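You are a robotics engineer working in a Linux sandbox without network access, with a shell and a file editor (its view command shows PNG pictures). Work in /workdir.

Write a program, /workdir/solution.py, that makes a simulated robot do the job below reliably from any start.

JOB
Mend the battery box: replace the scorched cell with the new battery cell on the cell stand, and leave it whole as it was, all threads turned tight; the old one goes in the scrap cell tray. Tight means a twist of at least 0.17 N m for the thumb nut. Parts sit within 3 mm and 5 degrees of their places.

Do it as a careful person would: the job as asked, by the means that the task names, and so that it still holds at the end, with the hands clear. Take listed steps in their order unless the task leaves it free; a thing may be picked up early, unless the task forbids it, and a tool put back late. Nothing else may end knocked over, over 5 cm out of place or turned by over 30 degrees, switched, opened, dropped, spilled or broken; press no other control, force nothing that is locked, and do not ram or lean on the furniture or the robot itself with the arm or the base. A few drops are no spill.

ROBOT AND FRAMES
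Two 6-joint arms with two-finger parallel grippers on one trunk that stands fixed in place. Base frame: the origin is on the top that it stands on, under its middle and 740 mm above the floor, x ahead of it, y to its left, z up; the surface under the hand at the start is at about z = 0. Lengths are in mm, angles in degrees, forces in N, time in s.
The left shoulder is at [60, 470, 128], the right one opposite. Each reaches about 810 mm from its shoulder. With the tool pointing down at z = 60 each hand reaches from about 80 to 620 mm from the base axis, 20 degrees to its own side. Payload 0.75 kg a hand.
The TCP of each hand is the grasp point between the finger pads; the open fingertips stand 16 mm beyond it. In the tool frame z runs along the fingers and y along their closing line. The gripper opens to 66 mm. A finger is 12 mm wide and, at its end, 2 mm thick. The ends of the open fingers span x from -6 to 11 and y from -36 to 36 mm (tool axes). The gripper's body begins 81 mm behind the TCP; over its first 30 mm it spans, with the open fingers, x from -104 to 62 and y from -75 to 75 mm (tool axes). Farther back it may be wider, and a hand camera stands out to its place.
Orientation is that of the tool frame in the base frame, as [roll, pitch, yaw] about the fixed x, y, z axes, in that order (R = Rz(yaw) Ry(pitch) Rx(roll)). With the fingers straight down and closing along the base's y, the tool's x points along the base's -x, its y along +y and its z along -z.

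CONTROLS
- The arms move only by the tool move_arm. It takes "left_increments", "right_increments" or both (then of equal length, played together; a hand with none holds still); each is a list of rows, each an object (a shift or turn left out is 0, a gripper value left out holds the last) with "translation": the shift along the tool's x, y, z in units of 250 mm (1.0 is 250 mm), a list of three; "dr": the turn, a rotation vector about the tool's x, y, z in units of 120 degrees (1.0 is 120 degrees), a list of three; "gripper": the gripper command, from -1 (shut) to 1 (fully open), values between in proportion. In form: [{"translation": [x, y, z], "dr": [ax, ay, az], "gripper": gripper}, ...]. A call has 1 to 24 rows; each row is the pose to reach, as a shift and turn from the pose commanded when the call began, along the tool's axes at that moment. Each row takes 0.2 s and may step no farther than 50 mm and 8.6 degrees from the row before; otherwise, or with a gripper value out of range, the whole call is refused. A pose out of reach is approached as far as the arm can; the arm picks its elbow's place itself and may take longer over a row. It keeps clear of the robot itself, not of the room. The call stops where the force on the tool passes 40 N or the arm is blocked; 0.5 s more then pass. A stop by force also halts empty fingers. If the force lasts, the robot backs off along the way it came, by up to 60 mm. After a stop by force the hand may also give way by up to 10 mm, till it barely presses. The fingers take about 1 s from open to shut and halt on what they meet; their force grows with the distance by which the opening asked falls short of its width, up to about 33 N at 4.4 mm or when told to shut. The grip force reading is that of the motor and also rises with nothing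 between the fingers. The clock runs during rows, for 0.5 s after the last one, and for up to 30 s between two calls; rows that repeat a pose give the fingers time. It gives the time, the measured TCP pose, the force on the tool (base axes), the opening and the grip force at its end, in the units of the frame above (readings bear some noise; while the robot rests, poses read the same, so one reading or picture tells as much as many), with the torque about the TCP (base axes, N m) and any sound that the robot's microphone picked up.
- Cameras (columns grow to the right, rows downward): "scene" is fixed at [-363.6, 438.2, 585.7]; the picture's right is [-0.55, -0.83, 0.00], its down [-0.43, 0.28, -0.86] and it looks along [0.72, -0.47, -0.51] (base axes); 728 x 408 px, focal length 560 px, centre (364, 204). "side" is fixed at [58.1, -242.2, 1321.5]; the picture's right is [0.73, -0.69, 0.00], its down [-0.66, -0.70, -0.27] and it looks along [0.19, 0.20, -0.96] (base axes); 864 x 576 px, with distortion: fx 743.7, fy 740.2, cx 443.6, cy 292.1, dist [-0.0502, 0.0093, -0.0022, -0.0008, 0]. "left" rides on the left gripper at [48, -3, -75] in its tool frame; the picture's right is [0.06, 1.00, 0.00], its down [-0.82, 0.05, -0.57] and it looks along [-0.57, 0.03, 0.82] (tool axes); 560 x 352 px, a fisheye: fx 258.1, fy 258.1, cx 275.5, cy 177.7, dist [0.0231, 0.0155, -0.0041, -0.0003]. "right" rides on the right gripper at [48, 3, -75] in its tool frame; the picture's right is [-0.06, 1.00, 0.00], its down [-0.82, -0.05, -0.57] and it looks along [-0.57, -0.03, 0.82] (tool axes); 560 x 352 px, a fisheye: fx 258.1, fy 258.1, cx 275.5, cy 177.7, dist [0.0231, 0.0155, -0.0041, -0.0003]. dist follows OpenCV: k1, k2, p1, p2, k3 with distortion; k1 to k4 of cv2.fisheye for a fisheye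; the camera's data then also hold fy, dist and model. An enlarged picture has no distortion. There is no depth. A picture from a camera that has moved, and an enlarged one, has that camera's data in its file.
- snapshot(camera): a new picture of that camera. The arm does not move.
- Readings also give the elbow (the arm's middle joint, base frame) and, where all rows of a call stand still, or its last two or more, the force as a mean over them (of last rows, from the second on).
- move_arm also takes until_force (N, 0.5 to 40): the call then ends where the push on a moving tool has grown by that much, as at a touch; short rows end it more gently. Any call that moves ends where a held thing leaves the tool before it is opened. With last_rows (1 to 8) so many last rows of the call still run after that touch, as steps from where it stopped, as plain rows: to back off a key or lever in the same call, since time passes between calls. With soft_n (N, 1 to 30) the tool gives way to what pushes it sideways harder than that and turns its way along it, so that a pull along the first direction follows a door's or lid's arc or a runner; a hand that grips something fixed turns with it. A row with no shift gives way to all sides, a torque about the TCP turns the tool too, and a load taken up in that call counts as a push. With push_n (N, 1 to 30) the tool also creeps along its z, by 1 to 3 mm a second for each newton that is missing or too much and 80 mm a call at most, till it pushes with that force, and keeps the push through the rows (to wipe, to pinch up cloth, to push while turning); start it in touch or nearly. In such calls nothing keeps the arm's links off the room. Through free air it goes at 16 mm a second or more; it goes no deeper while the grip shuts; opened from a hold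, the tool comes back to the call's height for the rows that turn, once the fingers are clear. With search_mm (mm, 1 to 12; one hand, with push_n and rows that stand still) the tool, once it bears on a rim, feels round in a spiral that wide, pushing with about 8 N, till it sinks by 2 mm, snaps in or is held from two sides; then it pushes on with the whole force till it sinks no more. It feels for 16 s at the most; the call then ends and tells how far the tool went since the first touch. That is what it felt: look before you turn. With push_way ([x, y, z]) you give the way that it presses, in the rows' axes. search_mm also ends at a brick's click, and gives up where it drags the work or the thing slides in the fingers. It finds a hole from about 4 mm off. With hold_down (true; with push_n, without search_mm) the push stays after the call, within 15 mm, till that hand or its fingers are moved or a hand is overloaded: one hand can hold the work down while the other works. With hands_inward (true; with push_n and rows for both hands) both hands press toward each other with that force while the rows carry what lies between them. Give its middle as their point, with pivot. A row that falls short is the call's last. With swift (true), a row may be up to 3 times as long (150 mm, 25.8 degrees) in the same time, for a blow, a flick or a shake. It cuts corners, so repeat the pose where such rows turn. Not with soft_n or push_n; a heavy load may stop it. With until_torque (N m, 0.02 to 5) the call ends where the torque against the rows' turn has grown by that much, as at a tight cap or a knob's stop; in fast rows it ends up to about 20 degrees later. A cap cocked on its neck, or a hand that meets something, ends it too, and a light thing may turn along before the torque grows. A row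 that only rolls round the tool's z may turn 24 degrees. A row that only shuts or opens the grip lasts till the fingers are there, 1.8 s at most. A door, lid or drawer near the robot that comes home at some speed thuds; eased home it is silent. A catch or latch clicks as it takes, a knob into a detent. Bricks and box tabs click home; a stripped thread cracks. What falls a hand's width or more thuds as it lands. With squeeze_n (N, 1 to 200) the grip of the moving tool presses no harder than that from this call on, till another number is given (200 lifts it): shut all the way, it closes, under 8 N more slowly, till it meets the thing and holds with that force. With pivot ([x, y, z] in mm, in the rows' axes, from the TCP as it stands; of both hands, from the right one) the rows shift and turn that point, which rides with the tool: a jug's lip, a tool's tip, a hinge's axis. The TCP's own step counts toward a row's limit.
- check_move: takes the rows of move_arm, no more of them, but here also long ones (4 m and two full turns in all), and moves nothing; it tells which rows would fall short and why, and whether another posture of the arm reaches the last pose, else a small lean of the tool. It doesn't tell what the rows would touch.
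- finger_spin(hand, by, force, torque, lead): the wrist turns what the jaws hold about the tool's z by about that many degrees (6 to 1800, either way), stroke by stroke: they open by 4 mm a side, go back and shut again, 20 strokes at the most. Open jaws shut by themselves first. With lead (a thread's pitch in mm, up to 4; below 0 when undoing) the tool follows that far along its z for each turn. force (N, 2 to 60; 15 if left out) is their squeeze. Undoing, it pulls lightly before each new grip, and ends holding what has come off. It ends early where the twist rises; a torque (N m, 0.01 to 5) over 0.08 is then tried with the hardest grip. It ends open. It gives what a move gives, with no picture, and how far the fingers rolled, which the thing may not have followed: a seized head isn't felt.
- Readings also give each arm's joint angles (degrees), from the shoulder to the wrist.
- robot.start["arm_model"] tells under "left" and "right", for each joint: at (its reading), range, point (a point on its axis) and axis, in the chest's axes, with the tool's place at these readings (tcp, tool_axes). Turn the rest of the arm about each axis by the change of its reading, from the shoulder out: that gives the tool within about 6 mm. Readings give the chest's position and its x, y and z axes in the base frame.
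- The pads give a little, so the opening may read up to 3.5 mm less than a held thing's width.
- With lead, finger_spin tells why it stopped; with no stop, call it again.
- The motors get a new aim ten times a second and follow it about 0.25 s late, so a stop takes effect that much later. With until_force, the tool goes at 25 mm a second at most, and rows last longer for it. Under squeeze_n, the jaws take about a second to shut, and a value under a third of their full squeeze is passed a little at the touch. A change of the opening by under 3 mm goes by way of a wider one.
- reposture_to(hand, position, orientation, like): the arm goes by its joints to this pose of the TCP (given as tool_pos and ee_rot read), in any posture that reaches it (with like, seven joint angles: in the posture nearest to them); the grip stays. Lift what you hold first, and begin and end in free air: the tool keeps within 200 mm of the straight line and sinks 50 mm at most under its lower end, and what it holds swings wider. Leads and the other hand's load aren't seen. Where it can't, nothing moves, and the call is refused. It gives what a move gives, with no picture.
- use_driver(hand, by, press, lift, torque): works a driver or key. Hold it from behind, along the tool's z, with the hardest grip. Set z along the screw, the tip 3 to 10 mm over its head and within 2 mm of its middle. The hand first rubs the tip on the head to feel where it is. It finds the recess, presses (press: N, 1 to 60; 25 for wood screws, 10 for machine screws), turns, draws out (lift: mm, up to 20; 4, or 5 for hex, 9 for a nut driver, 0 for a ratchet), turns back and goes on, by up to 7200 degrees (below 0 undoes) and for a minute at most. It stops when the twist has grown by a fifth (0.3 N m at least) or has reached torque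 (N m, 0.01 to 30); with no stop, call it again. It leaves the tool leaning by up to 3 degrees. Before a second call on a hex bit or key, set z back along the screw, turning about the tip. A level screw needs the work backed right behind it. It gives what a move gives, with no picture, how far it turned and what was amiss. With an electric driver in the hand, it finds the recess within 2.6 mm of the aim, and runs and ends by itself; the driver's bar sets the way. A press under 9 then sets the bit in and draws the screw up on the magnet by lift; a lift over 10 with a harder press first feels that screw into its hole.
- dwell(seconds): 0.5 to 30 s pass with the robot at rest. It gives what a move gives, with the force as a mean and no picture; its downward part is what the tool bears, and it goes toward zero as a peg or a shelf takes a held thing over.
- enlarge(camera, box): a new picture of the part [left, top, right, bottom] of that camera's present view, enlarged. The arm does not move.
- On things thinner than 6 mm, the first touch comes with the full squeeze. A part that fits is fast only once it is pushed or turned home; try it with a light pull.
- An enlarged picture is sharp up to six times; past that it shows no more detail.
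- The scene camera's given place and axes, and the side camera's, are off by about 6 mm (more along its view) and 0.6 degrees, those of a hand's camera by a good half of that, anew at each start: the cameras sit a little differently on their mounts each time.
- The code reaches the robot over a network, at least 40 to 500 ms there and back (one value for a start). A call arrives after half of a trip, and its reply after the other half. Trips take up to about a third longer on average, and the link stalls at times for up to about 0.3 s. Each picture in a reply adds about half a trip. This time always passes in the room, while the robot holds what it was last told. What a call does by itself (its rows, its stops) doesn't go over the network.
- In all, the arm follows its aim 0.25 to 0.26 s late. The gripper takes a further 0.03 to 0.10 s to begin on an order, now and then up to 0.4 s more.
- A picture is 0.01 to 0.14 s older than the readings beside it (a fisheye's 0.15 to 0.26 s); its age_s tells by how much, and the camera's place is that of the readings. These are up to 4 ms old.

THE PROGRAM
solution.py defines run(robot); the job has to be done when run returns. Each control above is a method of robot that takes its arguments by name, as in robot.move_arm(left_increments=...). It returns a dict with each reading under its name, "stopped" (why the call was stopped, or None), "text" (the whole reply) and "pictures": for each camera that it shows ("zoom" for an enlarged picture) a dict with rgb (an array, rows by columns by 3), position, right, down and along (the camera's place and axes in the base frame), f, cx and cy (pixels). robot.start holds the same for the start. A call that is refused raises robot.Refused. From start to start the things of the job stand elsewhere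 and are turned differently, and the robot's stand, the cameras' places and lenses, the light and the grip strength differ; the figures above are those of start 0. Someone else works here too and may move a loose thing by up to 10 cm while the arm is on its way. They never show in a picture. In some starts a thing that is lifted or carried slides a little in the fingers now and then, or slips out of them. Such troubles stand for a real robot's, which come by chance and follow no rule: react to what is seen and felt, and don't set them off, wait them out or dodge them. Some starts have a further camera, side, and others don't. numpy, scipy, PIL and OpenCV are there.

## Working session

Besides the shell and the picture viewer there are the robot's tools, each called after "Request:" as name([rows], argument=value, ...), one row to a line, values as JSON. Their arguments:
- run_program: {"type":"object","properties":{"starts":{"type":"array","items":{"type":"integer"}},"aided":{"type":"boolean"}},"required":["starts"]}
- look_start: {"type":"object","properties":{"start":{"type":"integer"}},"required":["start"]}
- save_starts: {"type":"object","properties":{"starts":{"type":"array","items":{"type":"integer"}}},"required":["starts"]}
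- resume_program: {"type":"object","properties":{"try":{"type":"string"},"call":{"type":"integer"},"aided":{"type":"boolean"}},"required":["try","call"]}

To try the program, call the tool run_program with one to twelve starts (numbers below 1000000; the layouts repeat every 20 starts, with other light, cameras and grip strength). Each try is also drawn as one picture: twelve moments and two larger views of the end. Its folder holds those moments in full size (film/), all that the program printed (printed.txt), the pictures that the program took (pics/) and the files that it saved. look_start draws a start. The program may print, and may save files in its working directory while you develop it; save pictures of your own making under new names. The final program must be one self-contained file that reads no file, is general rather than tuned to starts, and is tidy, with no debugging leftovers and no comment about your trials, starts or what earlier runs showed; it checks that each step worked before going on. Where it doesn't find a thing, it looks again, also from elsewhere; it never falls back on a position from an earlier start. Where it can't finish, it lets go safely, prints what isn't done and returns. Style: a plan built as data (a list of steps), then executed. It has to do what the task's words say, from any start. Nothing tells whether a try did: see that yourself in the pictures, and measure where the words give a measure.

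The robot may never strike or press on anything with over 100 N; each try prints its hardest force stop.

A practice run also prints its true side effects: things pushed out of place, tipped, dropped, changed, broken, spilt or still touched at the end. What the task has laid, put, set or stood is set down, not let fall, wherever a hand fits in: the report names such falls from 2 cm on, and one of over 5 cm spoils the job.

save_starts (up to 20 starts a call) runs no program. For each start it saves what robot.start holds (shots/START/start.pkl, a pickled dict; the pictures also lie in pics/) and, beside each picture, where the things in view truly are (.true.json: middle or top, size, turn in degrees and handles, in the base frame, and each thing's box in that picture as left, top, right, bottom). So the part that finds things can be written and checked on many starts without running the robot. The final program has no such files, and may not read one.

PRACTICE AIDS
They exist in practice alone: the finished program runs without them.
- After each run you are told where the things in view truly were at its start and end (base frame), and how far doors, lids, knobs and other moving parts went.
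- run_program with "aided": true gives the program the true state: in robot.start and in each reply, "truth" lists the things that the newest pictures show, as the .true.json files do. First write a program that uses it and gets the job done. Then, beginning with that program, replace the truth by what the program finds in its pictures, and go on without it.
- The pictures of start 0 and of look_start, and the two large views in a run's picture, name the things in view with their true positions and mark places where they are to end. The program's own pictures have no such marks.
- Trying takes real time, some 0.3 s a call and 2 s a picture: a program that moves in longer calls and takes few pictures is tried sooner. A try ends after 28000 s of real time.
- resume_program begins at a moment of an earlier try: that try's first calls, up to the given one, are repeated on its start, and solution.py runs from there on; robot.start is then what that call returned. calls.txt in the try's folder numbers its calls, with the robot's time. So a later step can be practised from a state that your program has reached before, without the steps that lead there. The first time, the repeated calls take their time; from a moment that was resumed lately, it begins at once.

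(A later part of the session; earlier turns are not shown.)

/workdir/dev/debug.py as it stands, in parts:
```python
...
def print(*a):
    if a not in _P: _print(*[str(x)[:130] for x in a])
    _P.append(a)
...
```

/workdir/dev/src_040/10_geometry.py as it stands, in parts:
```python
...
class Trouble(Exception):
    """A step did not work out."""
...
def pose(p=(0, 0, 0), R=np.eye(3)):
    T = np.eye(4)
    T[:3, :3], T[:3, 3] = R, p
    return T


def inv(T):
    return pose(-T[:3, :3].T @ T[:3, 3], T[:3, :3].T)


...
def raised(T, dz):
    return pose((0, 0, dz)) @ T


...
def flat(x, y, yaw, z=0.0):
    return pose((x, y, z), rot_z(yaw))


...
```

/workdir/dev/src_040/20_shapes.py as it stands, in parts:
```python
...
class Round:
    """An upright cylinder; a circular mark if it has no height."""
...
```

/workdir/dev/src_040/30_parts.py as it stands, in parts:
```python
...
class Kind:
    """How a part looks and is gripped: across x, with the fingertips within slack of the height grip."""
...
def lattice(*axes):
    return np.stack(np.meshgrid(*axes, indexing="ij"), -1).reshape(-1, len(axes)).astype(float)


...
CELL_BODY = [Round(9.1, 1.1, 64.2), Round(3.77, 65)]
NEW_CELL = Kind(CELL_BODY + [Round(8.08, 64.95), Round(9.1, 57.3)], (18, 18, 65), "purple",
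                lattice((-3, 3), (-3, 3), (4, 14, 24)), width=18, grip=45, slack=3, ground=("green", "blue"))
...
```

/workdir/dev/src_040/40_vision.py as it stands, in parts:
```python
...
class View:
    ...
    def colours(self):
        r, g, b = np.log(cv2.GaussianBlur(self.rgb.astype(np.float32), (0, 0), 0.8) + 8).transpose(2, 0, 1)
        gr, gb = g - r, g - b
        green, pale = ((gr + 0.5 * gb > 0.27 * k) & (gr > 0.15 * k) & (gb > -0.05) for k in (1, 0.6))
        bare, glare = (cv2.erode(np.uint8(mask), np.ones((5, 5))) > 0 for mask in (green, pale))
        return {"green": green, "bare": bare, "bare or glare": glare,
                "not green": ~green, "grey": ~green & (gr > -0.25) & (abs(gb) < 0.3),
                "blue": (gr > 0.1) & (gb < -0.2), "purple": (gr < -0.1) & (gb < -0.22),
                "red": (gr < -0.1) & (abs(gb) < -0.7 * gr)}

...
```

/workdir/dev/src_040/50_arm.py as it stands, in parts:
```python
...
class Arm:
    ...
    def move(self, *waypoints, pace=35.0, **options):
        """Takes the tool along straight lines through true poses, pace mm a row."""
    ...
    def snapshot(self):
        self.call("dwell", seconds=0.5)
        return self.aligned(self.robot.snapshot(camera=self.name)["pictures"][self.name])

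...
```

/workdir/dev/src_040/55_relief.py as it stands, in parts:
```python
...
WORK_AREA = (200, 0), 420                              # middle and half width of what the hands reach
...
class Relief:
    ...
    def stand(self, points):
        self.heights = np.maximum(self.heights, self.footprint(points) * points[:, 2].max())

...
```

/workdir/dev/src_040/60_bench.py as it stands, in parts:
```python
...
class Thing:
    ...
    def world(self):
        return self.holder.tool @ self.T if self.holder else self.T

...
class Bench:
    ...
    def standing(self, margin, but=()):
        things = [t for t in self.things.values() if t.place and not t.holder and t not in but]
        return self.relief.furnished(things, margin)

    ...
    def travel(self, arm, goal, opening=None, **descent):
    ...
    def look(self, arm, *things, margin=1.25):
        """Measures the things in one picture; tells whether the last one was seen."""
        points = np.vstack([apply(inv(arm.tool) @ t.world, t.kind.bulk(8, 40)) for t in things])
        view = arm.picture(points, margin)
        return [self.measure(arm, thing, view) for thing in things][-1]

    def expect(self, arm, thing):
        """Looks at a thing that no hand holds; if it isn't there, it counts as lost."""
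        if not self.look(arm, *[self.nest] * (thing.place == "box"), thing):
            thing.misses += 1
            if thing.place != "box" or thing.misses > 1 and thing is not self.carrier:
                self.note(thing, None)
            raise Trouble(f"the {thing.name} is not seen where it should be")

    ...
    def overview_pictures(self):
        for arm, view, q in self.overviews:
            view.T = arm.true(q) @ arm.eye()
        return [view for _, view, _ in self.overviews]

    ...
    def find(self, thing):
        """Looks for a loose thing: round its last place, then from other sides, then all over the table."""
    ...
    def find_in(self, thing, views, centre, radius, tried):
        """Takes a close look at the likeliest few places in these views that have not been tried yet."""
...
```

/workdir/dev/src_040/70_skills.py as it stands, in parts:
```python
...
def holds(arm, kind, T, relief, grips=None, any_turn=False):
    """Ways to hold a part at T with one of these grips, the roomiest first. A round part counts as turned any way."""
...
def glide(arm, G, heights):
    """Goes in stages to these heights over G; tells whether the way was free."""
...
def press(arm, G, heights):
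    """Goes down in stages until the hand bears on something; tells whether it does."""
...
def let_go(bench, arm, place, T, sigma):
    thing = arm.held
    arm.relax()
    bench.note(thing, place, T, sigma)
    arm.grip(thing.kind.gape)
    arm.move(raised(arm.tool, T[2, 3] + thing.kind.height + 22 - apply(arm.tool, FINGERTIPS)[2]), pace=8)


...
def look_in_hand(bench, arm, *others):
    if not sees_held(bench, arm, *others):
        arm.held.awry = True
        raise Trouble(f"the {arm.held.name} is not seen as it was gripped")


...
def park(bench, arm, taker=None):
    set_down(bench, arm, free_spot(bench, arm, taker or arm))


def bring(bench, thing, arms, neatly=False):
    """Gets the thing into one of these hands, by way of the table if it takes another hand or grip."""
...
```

View /workdir/v/a.png

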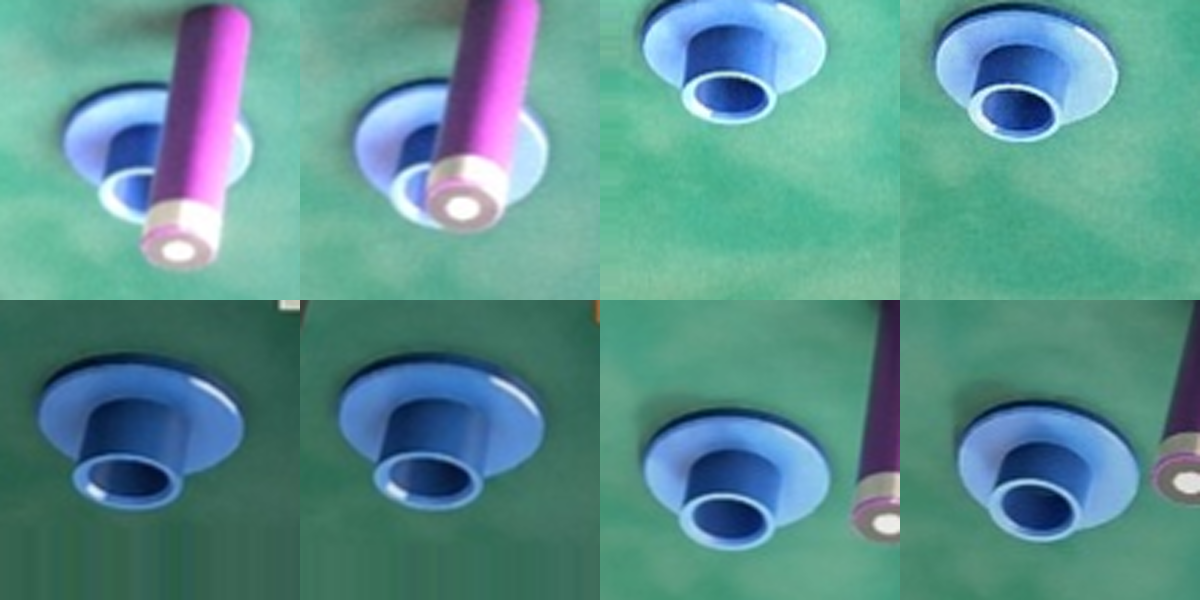

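```bash
cd /workdir && cat dev/src/50_arm.py; cat dev/src/20_shapes.py | head -90
```

```text
# ---------------------------------------------------------------- the arms

SHOULDER, UPPER_ARM, FOREARM, HAND = np.array([60.0, 470.0, 128.0]), 306.0, 300.0, 200.0
ELBOW_CRANK = 11.31
DEAD_BAND = np.array([0.27, 0.65, 0.38, 0.12, 0.12, 0.40])     # what friction holds each joint back by
FINGERTIPS = np.array([3.5, 0.0, 16.0])                        # their middle, in the tool frame
# An arm's unknown errors: joint zeros, sag, joint gains, the stand, the camera's mount, local play.
ARM_SIGMA = np.r_[1.2, 2, 2, 3, 3, 3, [0.8] * 3, [0.8] * 6, 10, 10, 2, 0.3, 0.3, 1.2,
                  3, 3, 7, [0.35] * 3, 0.07, 0.09, 0.09, 0.12, 0.12, 0.12]
ZEROS, SAG, GAINS, STAND, MOUNT, PLAY = map(slice, (0, 6, 9, 15, 21, 27), (6, 9, 15, 21, 27, 33))


def finger_edges(opening):
    w = opening / 2 - 0.1
    return [Line(np.multiply(a, (1, s, 1)), np.multiply(b, (1, s, 1))) for s in (-1, 1) for a, b in (
        ((8.5, w, 16), (-1.45, w, 16)),
        ((-1.45, w, 16), (-14.5, w + 3.67, -20)),
        ((8.5, w + 1.9, 16), (12.4, w + 11.04, -4)))]


def finger_hulls(opening):
    w = opening / 2
    hull = np.array([(8.5, w, 16), (-1.5, w, 16), (8.5, w + 1.9, 16), (-14.5, w + 3.4, -20), (-30, w + 3.4, -62),
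                     (17, w + 22, -27), (17, w + 45, -30), (0, w + 45, -62), (15, w + 3.4, -66)])
    return [hull, hull * (1, -1, 1)]


def hand_bulk(opening):
    """Points all over the underside of the hand, in the tool frame: fingers, camera, rail, bracket and wrist."""
    fingers = np.vstack(finger_hulls(opening))
    return np.vstack([fingers, (fingers + np.roll(fingers, 3, 0)) / 2, lattice((35, 65), (-20, 20), [-62]),
                      lattice(np.linspace(-38, 38, 4), np.linspace(-75, 75, 7), [-81]),
                      lattice(np.linspace(-118, -58, 4), (-25, 0, 25), [-81]),
                      lattice((-35, 35), (-35, 35), (-140, -190, -240))])


class Arm:
    """One arm: where its tool truly is, and moves that allow for the friction of its joints."""

    def __init__(self, robot, name, belief, readings):
        self.robot, self.name, self.belief, self.readings = robot, name, belief, readings
        self.side = 1 if name == "right" else -1
        self.shoulder = SHOULDER * (1, -self.side, 1)
        self.errors = np.zeros(len(ARM_SIGMA))
        belief.add(self, ARM_SIGMA)
        self.q = self.joints()
        self.lens = robot.start["pictures"][name]
        self.mount = inv(self.nominal(self.q)) @ View(self.lens).T
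        self.stations = [self.from_polar(210, self.side * bearing, 0, 312) for bearing in (110, 75, 40, 5)]
        self.home, self.held = self.stations[-1], None
        self.forget_command()

    # -- kinematics

    def chain(self, q):
        """The tool's pose by the motors alone, with the joints' axes and places."""
        s = self.side
        turret = rot_z(s * q[0])
        elbow = self.shoulder + UPPER_ARM * (turret @ rot_y(q[1] + ELBOW_CRANK))[:, 2]
        forearm = turret @ rot_y(q[1] + q[2]) @ rot_z(s * q[3])
        wrist = elbow + FOREARM * forearm[:, 2]
        hand = forearm @ rot_y(q[4]) @ rot_z(s * q[5])
        axes = [s * turret[:, 2], turret[:, 1], turret[:, 1], s * forearm[:, 2], forearm[:, 1], s * hand[:, 2]]
        places = [self.shoulder, self.shoulder, elbow, wrist, wrist, wrist]
        return pose(wrist + HAND * hand[:, 2], hand), np.array(axes), np.array(places)

    def nominal(self, q):
        return self.chain(q)[0]

    def jacobian(self, q):
        T, axes, places = self.chain(q)
        return np.vstack([RAD * np.cross(axes, T[:3, 3] - places).T, axes.T])

    def true(self, q, errors=None):
        e = self.errors if errors is None else errors
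        upper, fore, hand = np.sin(RAD * np.array([q[1] + ELBOW_CRANK, q[1] + q[2], q[1] + q[2] + q[4]]))
        dq = e[ZEROS] + e[PLAY] + e[GAINS] * (q - (55, 5, 90, 0, 85, -30)) / 100
        dq[[1, 2, 4]] += e[SAG] * (upper + 0.6 * fore + 0.15 * hand, fore + 0.25 * hand, hand)
        return twist(e[STAND]) @ self.nominal(q + dq)

    def polar(self, T):
        """Distance and bearing of a tool pose from the shoulder, and its heading beyond that bearing."""
        out = T[:2, 3] - self.shoulder[:2]
        bearing = np.arctan2(out[1], out[0]) / RAD
        return norm(out), bearing, wrap(heading_of(T) - bearing)

    def from_polar(self, distance, bearing, swivel, z):
        return pointing_down((*self.shoulder[:2] + distance * rot_z(bearing)[:2, 0], z), bearing + swivel)

    def solve(self, T, q=None):
        """Joint readings at which the tool truly has the pose T; None if it is out of reach."""
        if q is None:
            _, bearing, swivel = self.polar(T @ pose((0, 0, -HAND)))
            q = [self.side * bearing, 5, 90, 0, 80, -self.side * swivel]
        q = np.array(q, float)
        for _ in range(25):
            now = self.true(q)
            miss = np.r_[T[:3, 3] - now[:3, 3], untwist(T @ inv(now))[3:]]
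            if abs(miss).max() < 0.01:
                return q if 17 < q[2] < 165 and -90 < q[1] < 68 and q[4] < 123 and abs(q[5]) < 170 else None
            J = self.jacobian(q)
            dq = np.linalg.solve(J.T @ J + 1e-4 * np.eye(6), J.T @ miss)
            q += dq * min(1, 20 / abs(dq).max())
        return None

    def joints(self):
        """The joint readings, sharpened with the finer reading of the tool's place."""
        q = np.delete(self.readings[self.name + "_joint angles"], 2).astype(float)
        J = self.jacobian(q)[:3]
        miss = self.readings[self.name + "_tool_pos"] - self.nominal(q)[:3, 3]
        return q + J.T @ np.linalg.solve(J @ J.T + 14 * np.eye(3), miss)

    @property
    def tool(self):
        return self.true(self.q)

    @property
    def opening(self):
        return self.readings[self.name + "_grip_width"]

    @property
    def push(self):
        return self.readings[self.name + "_wrist_force"][2]

    @property
    def torque(self):
        """The wrist's torque in the sense that tightens a nut, with the joint's friction in it."""
        return self.readings[self.name + "_moment"][2]

    def eye(self, errors=None):
        """The camera's pose in the tool frame."""
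        return self.mount @ twist((self.errors if errors is None else errors)[MOUNT])

    def nudge(self, dx):
        self.errors += dx

    # -- motion

    def forget_command(self):
        self.command, self.doubt = self.q.copy(), np.ones(6)

    def call(self, control, **arguments):
        try:
            reply = getattr(self.robot, control)(**arguments)
        except self.robot.Refused as refusal:
            self.forget_command()
            raise Trouble(refusal) from None
        self.readings.update(reply)
        q = self.joints()
        keep = np.full(6, 0.96 * np.exp(-abs(q - self.q).max() / 15))
        self.errors[PLAY] *= keep
        self.belief.fade(np.arange(self.slot.start, self.slot.stop)[PLAY], keep, ARM_SIGMA[PLAY])
        self.q = q
        return reply

    def send(self, steps, openings, **options):
        """One call of rows, each a twist from the commanded pose; openings maps rows to jaw openings."""
        rows = [{"translation": list(np.round(s[:3] / 250, 6)), "dr": list(np.round(s[3:] / 120, 6))} for s in steps]
        for i, opening in openings.items():
            if opening is not None:
                rows[i]["gripper"] = float(np.clip(opening / 33 - 1, -1, 1))
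        reply = self.call("move_arm", **{self.name + "_increments": rows}, **options)
        stopped = reply["stopped"] or "".join(line for line in reply["text"].splitlines() if "out of reach" in line)
        if stopped:
            self.forget_command()
        if self.held and self.opening < self.held.kind.width - 6:
            raise Slip(self.held)
        return stopped

    def play(self, commands, opening=None, **options):
        """Sends joint commands, one a row."""
        for first in range(0, len(commands), 24):
            batch, here = commands[first:first + 24], inv(self.nominal(self.command))
            self.command = batch[-1].copy()
            stopped = self.send([untwist(here @ self.nominal(c)) for c in batch], {0: opening}, **options)
            if stopped:
                raise Trouble(stopped)

    def move(self, *waypoints, pace=35.0, **options):
        """Takes the tool along straight lines through true poses, pace mm a row."""
        path, T = [self.q], self.tool
        for goal in waypoints:
            gap = untwist(inv(T) @ goal)
            n = int(np.ceil(max(norm(gap[:3]) / pace, norm(gap[3:]) / 6.5, 1e-6)))
            for i in range(1, n + 1):
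                path.append(self.solve(between(T, goal, i / n), path[-1]))
                if path[-1] is None:
                    raise Trouble(f"the {self.name} hand does not reach {np.round(goal[:3, 3])}")
            T = goal
        self.follow(path, **options)

    def follow(self, path, opening=None, touching=False, **options):
        """Leads each joint by its dead band and, in free air, learns from where it comes to rest."""
        last = path[-1] - path[-2]
        if abs(last).max() > 1.5:
            path = path[:-1] + [path[-1] - share * last for share in (0.3, 0.08, 0)]
        moved = abs(path[-1] - path[0]) > 0.06
        commands = [b + DEAD_BAND * np.sign(b - a) * (moved | (abs(b - a) > 0.06)) for a, b in zip(path, path[1:])]
        self.doubt = np.minimum(self.doubt + 0.004 + 2e-4 * norm(path[-1] - path[0]) ** 2, 1)
        self.play(commands, opening, **options)
        if not touching:
            gain = moved * self.doubt / (self.doubt + 0.02)
            self.command += gain * np.clip(self.q - path[-1], -1.0, 1.0)
            self.doubt *= 1 - gain

    def grip(self, opening):
        self.play([self.command] * 2, opening)

    def sink(self, depth):
        self.play([self.command + np.linalg.solve(self.jacobian(self.q), (0, 0, -depth, 0, 0, 0))])

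    def relax(self):
        self.play([self.q] * 2)

    def roll(self, angle, pace=23.5, lead=0.0, jaws=(None, None), **options):
        """Turns the hand about its fingers, following a thread's lead; jaws are the openings before and after."""
        n = int(abs(angle) / pace) + 1
        shares = np.r_[[0] * (jaws[0] is not None), np.arange(1, n + 1) / n, 1, 1]
        screw = np.array([0, 0, lead * angle / 360, 0, 0, angle])
        self.command += np.linalg.solve(self.jacobian(self.q), np.r_[screw[2] * self.nominal(self.q)[:3, 2], 0, 0, 0])
        self.command[5] += self.side * angle
        stopped = self.send(np.outer(shares, screw), {0: jaws[0], -1: jaws[1]}, **options)
        if stopped and "torque" not in stopped and "left the tool" not in stopped:
            self.grip(self.opening + 12)
            raise Trouble(stopped)
        return "torque" in stopped

    # -- the hand's camera

    def snapshot(self):
        self.call("dwell", seconds=0.5)
        return self.aligned(self.robot.snapshot(camera=self.name)["pictures"][self.name])

    def aligned(self, picture):
        """The picture as a view from where the camera truly is, without the fingers."""
        view = View(picture)
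        view.T = self.tool @ self.eye()
        for hull in finger_hulls(self.opening):
            view.cover(apply(inv(self.eye()), hull))
        return view

    def picture(self, points, margin=1.2):
        """An enlarged picture that holds these points of the tool frame, as far as the camera sees them."""
        X = apply(inv(self.eye()), points)
        slopes = np.clip(X[:, :2] / np.maximum(X[:, 2:], 1.0), (-1.3, -0.9), (1.3, 0.9))
        middle, half = (slopes.max(0) + slopes.min(0)) / 2, np.maximum(margin * np.ptp(slopes, axis=0) / 2, 0.2)
        corners = middle + half * np.array([[-1, -1], [-1, 1], [1, -1], [1, 1]])
        angle = np.arctan(norm(corners))
        angle *= np.polyval([*self.lens["dist"][::-1], 1], angle ** 2)
        u, v = ((self.lens["cx"], self.lens["cy"]) + self.lens["f"] * corners * (angle / norm(corners))[:, None]).T
        h, w = self.lens["rgb"].shape[:2]
        box = np.clip([u[:2].max(), v[::2].max(), u[2:].min(), v[1::2].min()], [0, 0, 40, 40], [w - 40, h - 40, w, h])
        self.call("dwell", seconds=0.5)
        return self.aligned(self.robot.enlarge(camera=self.name, box=[int(round(b)) for b in box])["pictures"]["zoom"])


# ---------------------------------------------------------------- shapes
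# Each shape gives points and tangents along its edges, and the span over which rays run inside it.

def segment(a, b, step):
    a, b = np.array(a, float), np.array(b, float)
    n = max(int(norm(b - a) / step), 1)
    return a + np.outer((np.arange(n) + 0.5) / n, b - a), np.tile((b - a) / norm(b - a), (n, 1))


class Line:
    solid = False

    def __init__(self, a, b):
        self.a, self.b = a, b

    def edges(self, eye, step):
        return [segment(self.a, self.b, step / 2)]


class Block:
    """An upright box; a rectangular mark if it has no height."""

    def __init__(self, half_x, half_y, z0, z1=None, x=0.0, y=0.0):
        self.solid = z1 is not None
        self.lo = np.array([x - half_x, y - half_y, z0])
        self.hi = np.array([x + half_x, y + half_y, z1 if self.solid else z0])

    def edges(self, eye, step):
        (x0, y0, z0), (x1, y1, z1) = self.lo, self.hi
        c = [(x0, y0), (x1, y0), (x1, y1), (x0, y1)]
        out = [segment((*c[i], z), (*c[i - 1], z), step) for z in (z1, z0)[:1 + self.solid] for i in range(4)]
        return out + [segment((*p, z0), (*p, z1), step) for p in c if z1 - z0 > 3]

    def span(self, eye, D, shrink):
        a, b = (self.lo + shrink - eye) / D, (self.hi - shrink - eye) / D
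        return np.minimum(a, b).max(1), np.maximum(a, b).min(1)


class Screen(Block):
    """A box that hides things but whose own edges are too faint to go by."""

    def edges(self, eye, step):
        return []


class Round:
    """An upright cylinder; a circular mark if it has no height."""

    def __init__(self, r, z0, z1=None, x=0.0, y=0.0):
        self.solid = z1 is not None
        self.r, self.z0, self.z1, self.c = r, z0, z1 if self.solid else z0, np.array([x, y])

    def edges(self, eye, step):
        a = np.linspace(0, 2 * np.pi, max(16, int(10 * self.r / step)), endpoint=False)
        ring = self.c + self.r * np.c_[np.cos(a), np.sin(a)]
        out = [(np.c_[ring, 0 * a + z], np.c_[-np.sin(a), np.cos(a), 0 * a])
               for z in (self.z1, self.z0)[:1 + self.solid]]
        e = eye[:2] - self.c
        if self.z1 - self.z0 > 3 and norm(e) > self.r:
            for side in (-1, 1):
                b = np.arctan2(e[1], e[0]) + side * np.arccos(self.r / norm(e))
                p = self.c + self.r * np.array([np.cos(b), np.sin(b)])
                out.append(segment((*p, self.z0), (*p, self.z1), step))
        return out

    def span(self, eye, D, shrink):
        e = eye[:2] - self.c
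        A, B = (D[:, :2] ** 2).sum(1), D[:, :2] @ e
        root = np.sqrt(np.maximum(B * B - A * (e @ e - (self.r - shrink) ** 2), 0))
        a, b = (self.z0 + shrink - eye[2]) / D[:, 2], (self.z1 - shrink - eye[2]) / D[:, 2]
        return np.maximum((-B - root) / A, np.minimum(a, b)), np.minimum((root - B) / A, np.maximum(a, b))


class Turned:
    """A shape in the pose T."""

    def __init__(self, shape, T):
        self.shape, self.solid, self.T = shape, shape.solid, T

    def edges(self, eye, step):
        return [(apply(self.T, P), D @ self.T[:3, :3].T) for P, D in self.shape.edges(apply(inv(self.T), eye), step)]

    def span(self, eye, D, shrink):
        return self.shape.span(apply(inv(self.T), eye), D @ self.T[:3, :3], shrink)


def outline(shapes, eye, step):
    parts = [edge for shape in shapes for edge in shape.edges(eye, step)]
    return np.vstack([p for p, _ in parts]), np.vstack([d for _, d in parts])
```

```bash
cd /workdir && cmp solution.py dev/final_040.py && echo "solution = final_040"; diff -rq dev/src dev/src_040 && echo "src = src_040"; ls dev/x_*.py; ls runs | tail -3
```

```text
solution = final_040
src = src_040
dev/x_common.py
dev/x_crowd.py
dev/x_drop.py
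dev/x_reach.py
dev/x_resume.py
dev/x_skew.py
dev/x_wary.py
040_start2014
040_start2016
040_start2018
```

```bash
cd /workdir/dev && python3 - <<'E'
s=open('src/40_vision.py').read()
a='''                "blue": (gr > 0.1) & (gb < -0.2), "purple": (gr < -0.1) & (gb < -0.22),
                "red": (gr < -0.1) & (abs(gb) < -0.7 * gr)}'''
b='''                "purple": (gr < -0.1) & (gb < -0.22), "purple in any light": (gr + gb < -0.2) & (gb < -0.22),
                "blue": (gr > 0.1) & (gb < -0.2), "red": (gr < -0.1) & (abs(gb) < -0.7 * gr)}'''
assert a in s;open('src/40_vision.py','w').write(s.replace(a,b))
s=open('src/30_parts.py').read()
a='(18, 18, 65), "purple",';assert a in s;open('src/30_parts.py','w').write(s.replace(a,'(18, 18, 65), "purple in any light",'))
E
cat > x_stand.py <<'E'
# practice only: seat the new cell in its stand, forget everything, then find and take it from there
SOCKET=Kind([Round(26,0,4),Round(12.5,4,18),Round(9.8,18)],(52,52,18),"blue",lattice((-15,15),(-15,15),[4]))
def stage(bench,cell,stand):
    if not stand.place and not bench.find_in(stand,bench.overview_pictures(),*WORK_AREA,[]): bench.find(stand)
    arm=bring(bench,cell,[bench.arms[0]])
    def spot(): return holds(arm,cell.kind,raised(stand.T,4),bench.standing(0,[stand]),[inv(cell.T)],True)[0].T
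    bench.travel(arm,raised(spot(),45)@inv(cell.T)@pose((35,25,0)));bench.expect(arm,stand);look_in_hand(bench,arm)
    arm.move(raised(spot(),35)@inv(cell.T),pace=10)
    glide(arm,spot()@inv(cell.T),[30,25]);look_in_hand(bench,arm,stand)
    for aside in np.array([(0,0),(0,0),(0,-1),(0,1),(-1,0),(1,0),(0,0)]):
        G=flat(*aside*1.3,0)@spot()@inv(cell.T)
        glide(arm,G,14+np.array([9,5.5,2.5]));press(arm,G,[12,8,4,0,-3,-6,-9]);bench.look(arm,stand,cell)
        if cell.world[2,3]<10:
            let_go(bench,arm,"table",cell.world,[2,2,2,1,1,1]);bench.look(arm,stand,cell);return
    raise Trouble("not in the stand")
def fetch(bench,cell): park(bench,bring(bench,cell,[bench.arms[0]]))
_whole=_run
def _run(robot):
    global PLAN,INVENTORY
    plan,inventory=PLAN,INVENTORY
    PLAN,INVENTORY=plan[:5]+[("stage",stage,"new cell","stand"),plan[-1]],inventory+[("stand",SOCKET,None)]
    _whole(robot)
    print('staged at call',_B['calls'])
    robot.start={**robot.start,**{k:v for k,v in robot.dwell(seconds=1).items() if k!='pictures'},'pictures':{n:robot.snapshot(camera=n)['pictures'][n] for n in robot.start['pictures']}}
    PLAN,INVENTORY=[('2 '+t,*r) for t,*r in plan[:5]]+[("fetch",fetch,"new cell"),plan[-1]],inventory
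    _whole(robot)
T_CAP=1000
E
./mk.sh "$(cat x_stand.py)"
```

```text
1948 solution.py
```

Request:
run_program(starts=[3000,3002,3004,3008,3009,3012,3014,3018], aided=true)

```text
start 3000: the program ran to its end; ended at 1001 s after 546 calls; force stops 0; side effects: none; picture: runs/041_start3000/film.png
truly, at the start (base frame, mm): battery cell middle [142.0, -82.0, 33.0], turned 170.0 degrees; battery hood middle [310.0, -40.0, 63.0], turned -90.0 degrees; thumb nut middle [310.0, 26.0, 109.0], turned -90.0 degrees; thumb nut middle [310.0, -106.0, 109.0], turned -90.0 degrees; scrap cell tray top [290.0, 290.0, 3.0], turned -90.0 degrees; cell carrier middle [310.0, -40.0, 60.0], turned -90.0 degrees; battery box leaflet middle [546.0, -71.0, 133.0], turned -71.0 degrees; cell stand middle [250.0, -280.0, 9.0], turned -90.0 degrees; scrap cell tray middle [290.0, 290.0, 15.0], turned -90.0 degrees; steel weight middle [35.0, 160.0, 10.0], turned -92.0 degrees
truly, at the end (base frame, mm): battery cell middle [142.0, -82.0, 33.0], turned 170.0 degrees; battery hood middle [310.0, -40.0, 63.0], turned -90.0 degrees; thumb nut middle [310.0, 26.0, 109.0], turned -90.0 degrees; thumb nut middle [310.0, -106.0, 109.0], turned -90.0 degrees; scrap cell tray top [290.0, 290.0, 3.0], turned -90.0 degrees; scrap cell tray middle [290.0, 290.0, 15.0], turned -90.0 degrees; cell stand middle [250.0, -280.0, 9.0], turned -90.0 degrees
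stage: the stand is nowhere to be seen
Not done: stage
staged at call 508
t 999.5 calls 546 pics 169

start 3002: the program ran to its end; ended at 1001 s after 487 calls; force stops 0; side effects: none; picture: runs/041_start3002/film.png
truly, at the start (base frame, mm): battery cell middle [178.0, -207.0, 33.0], turned -66.0 degrees; battery hood middle [310.0, 10.0, 63.0], turned -90.0 degrees; thumb nut middle [310.0, 76.0, 109.0], turned -90.0 degrees; thumb nut middle [310.0, -56.0, 109.0], turned -90.0 degrees; scrap cell tray top [290.0, 340.0, 3.0], turned -90.0 degrees; battery box leaflet middle [499.0, -124.0, 133.0], turned -84.0 degrees; cell carrier middle [310.0, 10.0, 60.0], turned -90.0 degrees; cell stand middle [250.0, -230.0, 9.0], turned -90.0 degrees; scrap cell tray middle [290.0, 340.0, 15.0], turned -90.0 degrees; steel weight middle [35.0, 210.0, 10.0], turned -92.0 degrees
truly, at the end (base frame, mm): battery cell middle [178.0, -207.0, 33.0], turned -66.0 degrees; battery hood middle [310.0, 10.0, 63.0], turned -90.0 degrees; thumb nut middle [310.0, 76.0, 109.0], turned -90.0 degrees; thumb nut middle [310.0, -56.0, 109.0], turned -90.0 degrees; scrap cell tray top [290.0, 340.0, 3.0], turned -90.0 degrees; cell carrier middle [310.0, 10.0, 60.0], turned -90.0 degrees; scrap cell tray middle [290.0, 340.0, 15.0], turned -90.0 degrees; battery box leaflet middle [499.0, -124.0, 133.0], turned -84.0 degrees; steel weight middle [35.0, 210.0, 10.0], turned -92.0 degrees; cell stand middle [250.0, -230.0, 9.0], turned -90.0 degrees
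stage: the stand is nowhere to be seen
Not done: stage
staged at call 397
t 999.7 calls 487 pics 151

start 3004: the program ran to its end; ended at 229 s after 135 calls; force stops 0; side effects: bb cell is still touched; picture: runs/041_start3004/film.png
truly, at the start (base frame, mm): battery cell middle [227.0, -236.0, 33.0], turned -121.0 degrees; battery hood middle [160.0, -90.0, 63.0], turned -90.0 degrees; thumb nut middle [160.0, -24.0, 109.0], turned -90.0 degrees; thumb nut middle [160.0, -156.0, 109.0], turned -90.0 degrees; scrap cell tray top [140.0, 240.0, 3.0], turned -90.0 degrees; battery box leaflet middle [382.0, -170.0, 133.0], turned -91.0 degrees; cell carrier middle [160.0, -90.0, 60.0], turned -90.0 degrees; scrap cell tray middle [140.0, 240.0, 15.0], turned -90.0 degrees; cell stand middle [100.0, -330.0, 9.0], turned -90.0 degrees
truly, at the end (base frame, mm): battery cell middle [226.0, -236.0, 53.0], turned -121.0 degrees; battery hood middle [160.0, -90.0, 63.0], turned -90.0 degrees; thumb nut middle [160.0, -24.0, 109.0], turned -90.0 degrees; thumb nut middle [160.0, -156.0, 109.0], turned -90.0 degrees; scrap cell tray top [140.0, 240.0, 3.0], turned -90.0 degrees; battery box leaflet middle [382.0, -170.0, 133.0], turned -91.0 degrees; cell carrier middle [160.0, -90.0, 60.0], turned -90.0 degrees; cell stand middle [100.0, -330.0, 9.0], turned -90.0 degrees; scrap cell tray middle [140.0, 240.0, 15.0], turned -90.0 degrees
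~~~~~~~~~~~~~~~~~~~~~~~~~~~~~~~~~~~~~~~~~~~~~~~~~~~~~~~~~~~~~~~~~~~~~~~~~~~~~~~~^^^
IndexError: list index out of range

t 228.2 calls 135 pics 47

start 3008: the program ran to its end; ended at 543 s after 365 calls; force stops 0; side effects: none; picture: runs/041_start3008/film.png
truly, at the start (base frame, mm): battery cell middle [233.0, -103.0, 33.0], turned 39.0 degrees; battery hood middle [110.0, -40.0, 63.0], turned -90.0 degrees; thumb nut middle [110.0, 26.0, 109.0], turned -90.0 degrees; thumb nut middle [110.0, -106.0, 109.0], turned -90.0 degrees; scrap cell tray top [90.0, 290.0, 3.0], turned -90.0 degrees; cell carrier middle [110.0, -40.0, 60.0], turned -90.0 degrees; battery box leaflet middle [373.0, -171.0, 133.0], turned -92.0 degrees; scrap cell tray middle [90.0, 290.0, 15.0], turned -90.0 degrees; window handle middle [579.0, -494.0, 687.0], turned to 0.0 degrees (shut 0.0, open 90.0)
truly, at the end (base frame, mm): battery cell middle [113.0, -185.0, 33.0], turned -49.0 degrees; battery hood middle [110.0, -40.0, 63.0], turned -90.0 degrees; thumb nut middle [110.0, 26.0, 109.0], turned -90.0 degrees; thumb nut middle [110.0, -106.0, 109.0], turned -90.0 degrees; scrap cell tray top [90.0, 290.0, 3.0], turned -90.0 degrees; battery box leaflet middle [373.0, -171.0, 133.0], turned -92.0 degrees; scrap cell tray middle [90.0, 290.0, 15.0], turned -90.0 degrees; cell stand middle [50.0, -280.0, 9.0], turned -90.0 degrees
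truly, parts that move: window handle turns from 0 (shut) to 90 (open) degrees: 0 at the start, 0 to 0 on the way, 0 at the end
Done: the cell is replaced, the box closed and both nuts are tight.
staged at call 199
t 543.4 calls 365 pics 115

start 3009: the program ran to its end; ended at 1006 s after 500 calls; force stops 0; side effects: none; picture: runs/041_start3009/film.png
truly, at the start (base frame, mm): battery cell middle [335.0, -53.0, 33.0], turned 150.0 degrees; battery hood middle [210.0, -90.0, 63.0], turned -90.0 degrees; thumb nut middle [210.0, -24.0, 109.0], turned -90.0 degrees; thumb nut middle [210.0, -156.0, 109.0], turned -90.0 degrees; scrap cell tray top [190.0, 240.0, 3.0], turned -90.0 degrees; cell stand middle [150.0, -330.0, 9.0], turned -90.0 degrees; battery box leaflet middle [506.0, -58.0, 133.0], turned -96.0 degrees; cell carrier middle [210.0, -90.0, 60.0], turned -90.0 degrees; scrap cell tray middle [190.0, 240.0, 15.0], turned -90.0 degrees; fan yoke middle [355.0, 845.0, 56.0], turned -90.0 degrees
truly, at the end (base frame, mm): battery cell middle [335.0, -53.0, 33.0], turned 150.0 degrees; battery hood middle [210.0, -90.0, 63.0], turned -90.0 degrees; thumb nut middle [210.0, -24.0, 109.0], turned -90.0 degrees; thumb nut middle [210.0, -156.0, 109.0], turned -90.0 degrees; scrap cell tray top [190.0, 240.0, 3.0], turned -90.0 degrees; cell carrier middle [210.0, -90.0, 60.0], turned -90.0 degrees; scrap cell tray middle [190.0, 240.0, 15.0], turned -90.0 degrees; battery box leaflet middle [506.0, -58.0, 133.0], turned -96.0 degrees; cell stand middle [150.0, -330.0, 9.0], turned -90.0 degrees; steel weight middle [-65.0, 110.0, 10.0], turned -92.0 degrees
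stage: the stand is nowhere to be seen
Not done: stage
staged at call 415
t 999.8 calls 500 pics 158

start 3012: the program ran to its end; ended at 419 s after 325 calls; force stops 0; side effects: none; picture: runs/041_start3012/film.png
truly, at the start (base frame, mm): battery cell middle [339.0, -268.0, 33.0], turned -19.0 degrees; battery hood middle [310.0, -90.0, 63.0], turned -90.0 degrees; thumb nut middle [310.0, -24.0, 109.0], turned -90.0 degrees; thumb nut middle [310.0, -156.0, 109.0], turned -90.0 degrees; scrap cell tray top [290.0, 240.0, 3.0], turned -90.0 degrees; cell carrier middle [310.0, -90.0, 60.0], turned -90.0 degrees; scrap cell tray middle [290.0, 240.0, 15.0], turned -90.0 degrees; battery box leaflet middle [541.0, -213.0, 133.0], turned -72.0 degrees; cell stand middle [250.0, -330.0, 9.0], turned -90.0 degrees; steel weight middle [35.0, 110.0, 10.0], turned -92.0 degrees
truly, at the end (base frame, mm): battery cell middle [230.0, -149.0, 33.0], turned -25.0 degrees; battery hood middle [310.0, -90.0, 63.0], turned -90.0 degrees; thumb nut middle [310.0, -24.0, 109.0], turned -90.0 degrees; thumb nut middle [310.0, -156.0, 109.0], turned -90.0 degrees; scrap cell tray top [290.0, 240.0, 3.0], turned -90.0 degrees; cell stand middle [250.0, -330.0, 9.0], turned -90.0 degrees; scrap cell tray middle [290.0, 240.0, 15.0], turned -90.0 degrees; battery box leaflet middle [541.0, -213.0, 133.0], turned -72.0 degrees
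Done: the cell is replaced, the box closed and both nuts are tight.
staged at call 171
t 419.1 calls 325 pics 103

start 3014: the program ran to its end; ended at 884 s after 486 calls; force stops 0; side effects: none; picture: runs/041_start3014/film.png
truly, at the start (base frame, mm): battery cell middle [289.0, -27.0, 33.0], turned -6.0 degrees; battery hood middle [160.0, -40.0, 63.0], turned -90.0 degrees; thumb nut middle [160.0, 26.0, 109.0], turned -90.0 degrees; thumb nut middle [160.0, -106.0, 109.0], turned -90.0 degrees; scrap cell tray top [140.0, 290.0, 3.0], turned -90.0 degrees; battery box leaflet middle [449.0, -86.0, 133.0], turned -90.0 degrees; cell carrier middle [160.0, -40.0, 60.0], turned -90.0 degrees; cell stand middle [100.0, -280.0, 9.0], turned -90.0 degrees; scrap cell tray middle [140.0, 290.0, 15.0], turned -90.0 degrees
truly, at the end (base frame, mm): battery cell middle [136.0, -180.0, 33.0], turned -4.0 degrees; battery hood middle [160.0, -40.0, 63.0], turned -90.0 degrees; thumb nut middle [160.0, 26.0, 109.0], turned -90.0 degrees; thumb nut middle [160.0, -106.0, 109.0], turned -90.0 degrees; scrap cell tray top [140.0, 290.0, 3.0], turned -90.0 degrees; scrap cell tray middle [140.0, 290.0, 15.0], turned -90.0 degrees; cell stand middle [100.0, -280.0, 9.0], turned -90.0 degrees
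stage: the stand is nowhere to be seen
Not done: stage
staged at call 338
Done: the cell is replaced, the box closed and both nuts are tight.
t 884.0 calls 486 pics 150

start 3018: the program ran to its end; ended at 571 s after 363 calls; force stops 0; side effects: none; picture: runs/041_start3018/film.png
truly, at the start (base frame, mm): battery cell middle [180.0, -148.0, 33.0], turned 8.0 degrees; battery hood middle [210.0, 10.0, 63.0], turned -90.0 degrees; thumb nut middle [210.0, 76.0, 109.0], turned -90.0 degrees; thumb nut middle [210.0, -56.0, 109.0], turned -90.0 degrees; scrap cell tray top [309.0, 50.0, 3.0], turned -94.0 degrees; battery box leaflet middle [501.0, 65.0, 133.0], turned -85.0 degrees; scrap cell tray middle [309.0, 50.0, 15.0], turned -94.0 degrees; cell carrier middle [210.0, 10.0, 60.0], turned -90.0 degrees; cell stand middle [150.0, -230.0, 9.0], turned -90.0 degrees; steel weight middle [-65.0, 210.0, 10.0], turned -92.0 degrees
truly, at the end (base frame, mm): battery cell middle [182.0, -154.0, 33.0], turned 10.0 degrees; battery hood middle [210.0, 10.0, 63.0], turned -90.0 degrees; thumb nut middle [210.0, 76.0, 109.0], turned -90.0 degrees; thumb nut middle [210.0, -56.0, 109.0], turned -90.0 degrees; scrap cell tray top [309.0, 50.0, 3.0], turned -94.0 degrees; cell stand middle [150.0, -230.0, 9.0], turned -90.0 degrees
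stage: the stand is nowhere to be seen
Done: the cell is replaced, the box closed and both nuts are tight.
staged at call 214
t 571.2 calls 363 pics 114
```

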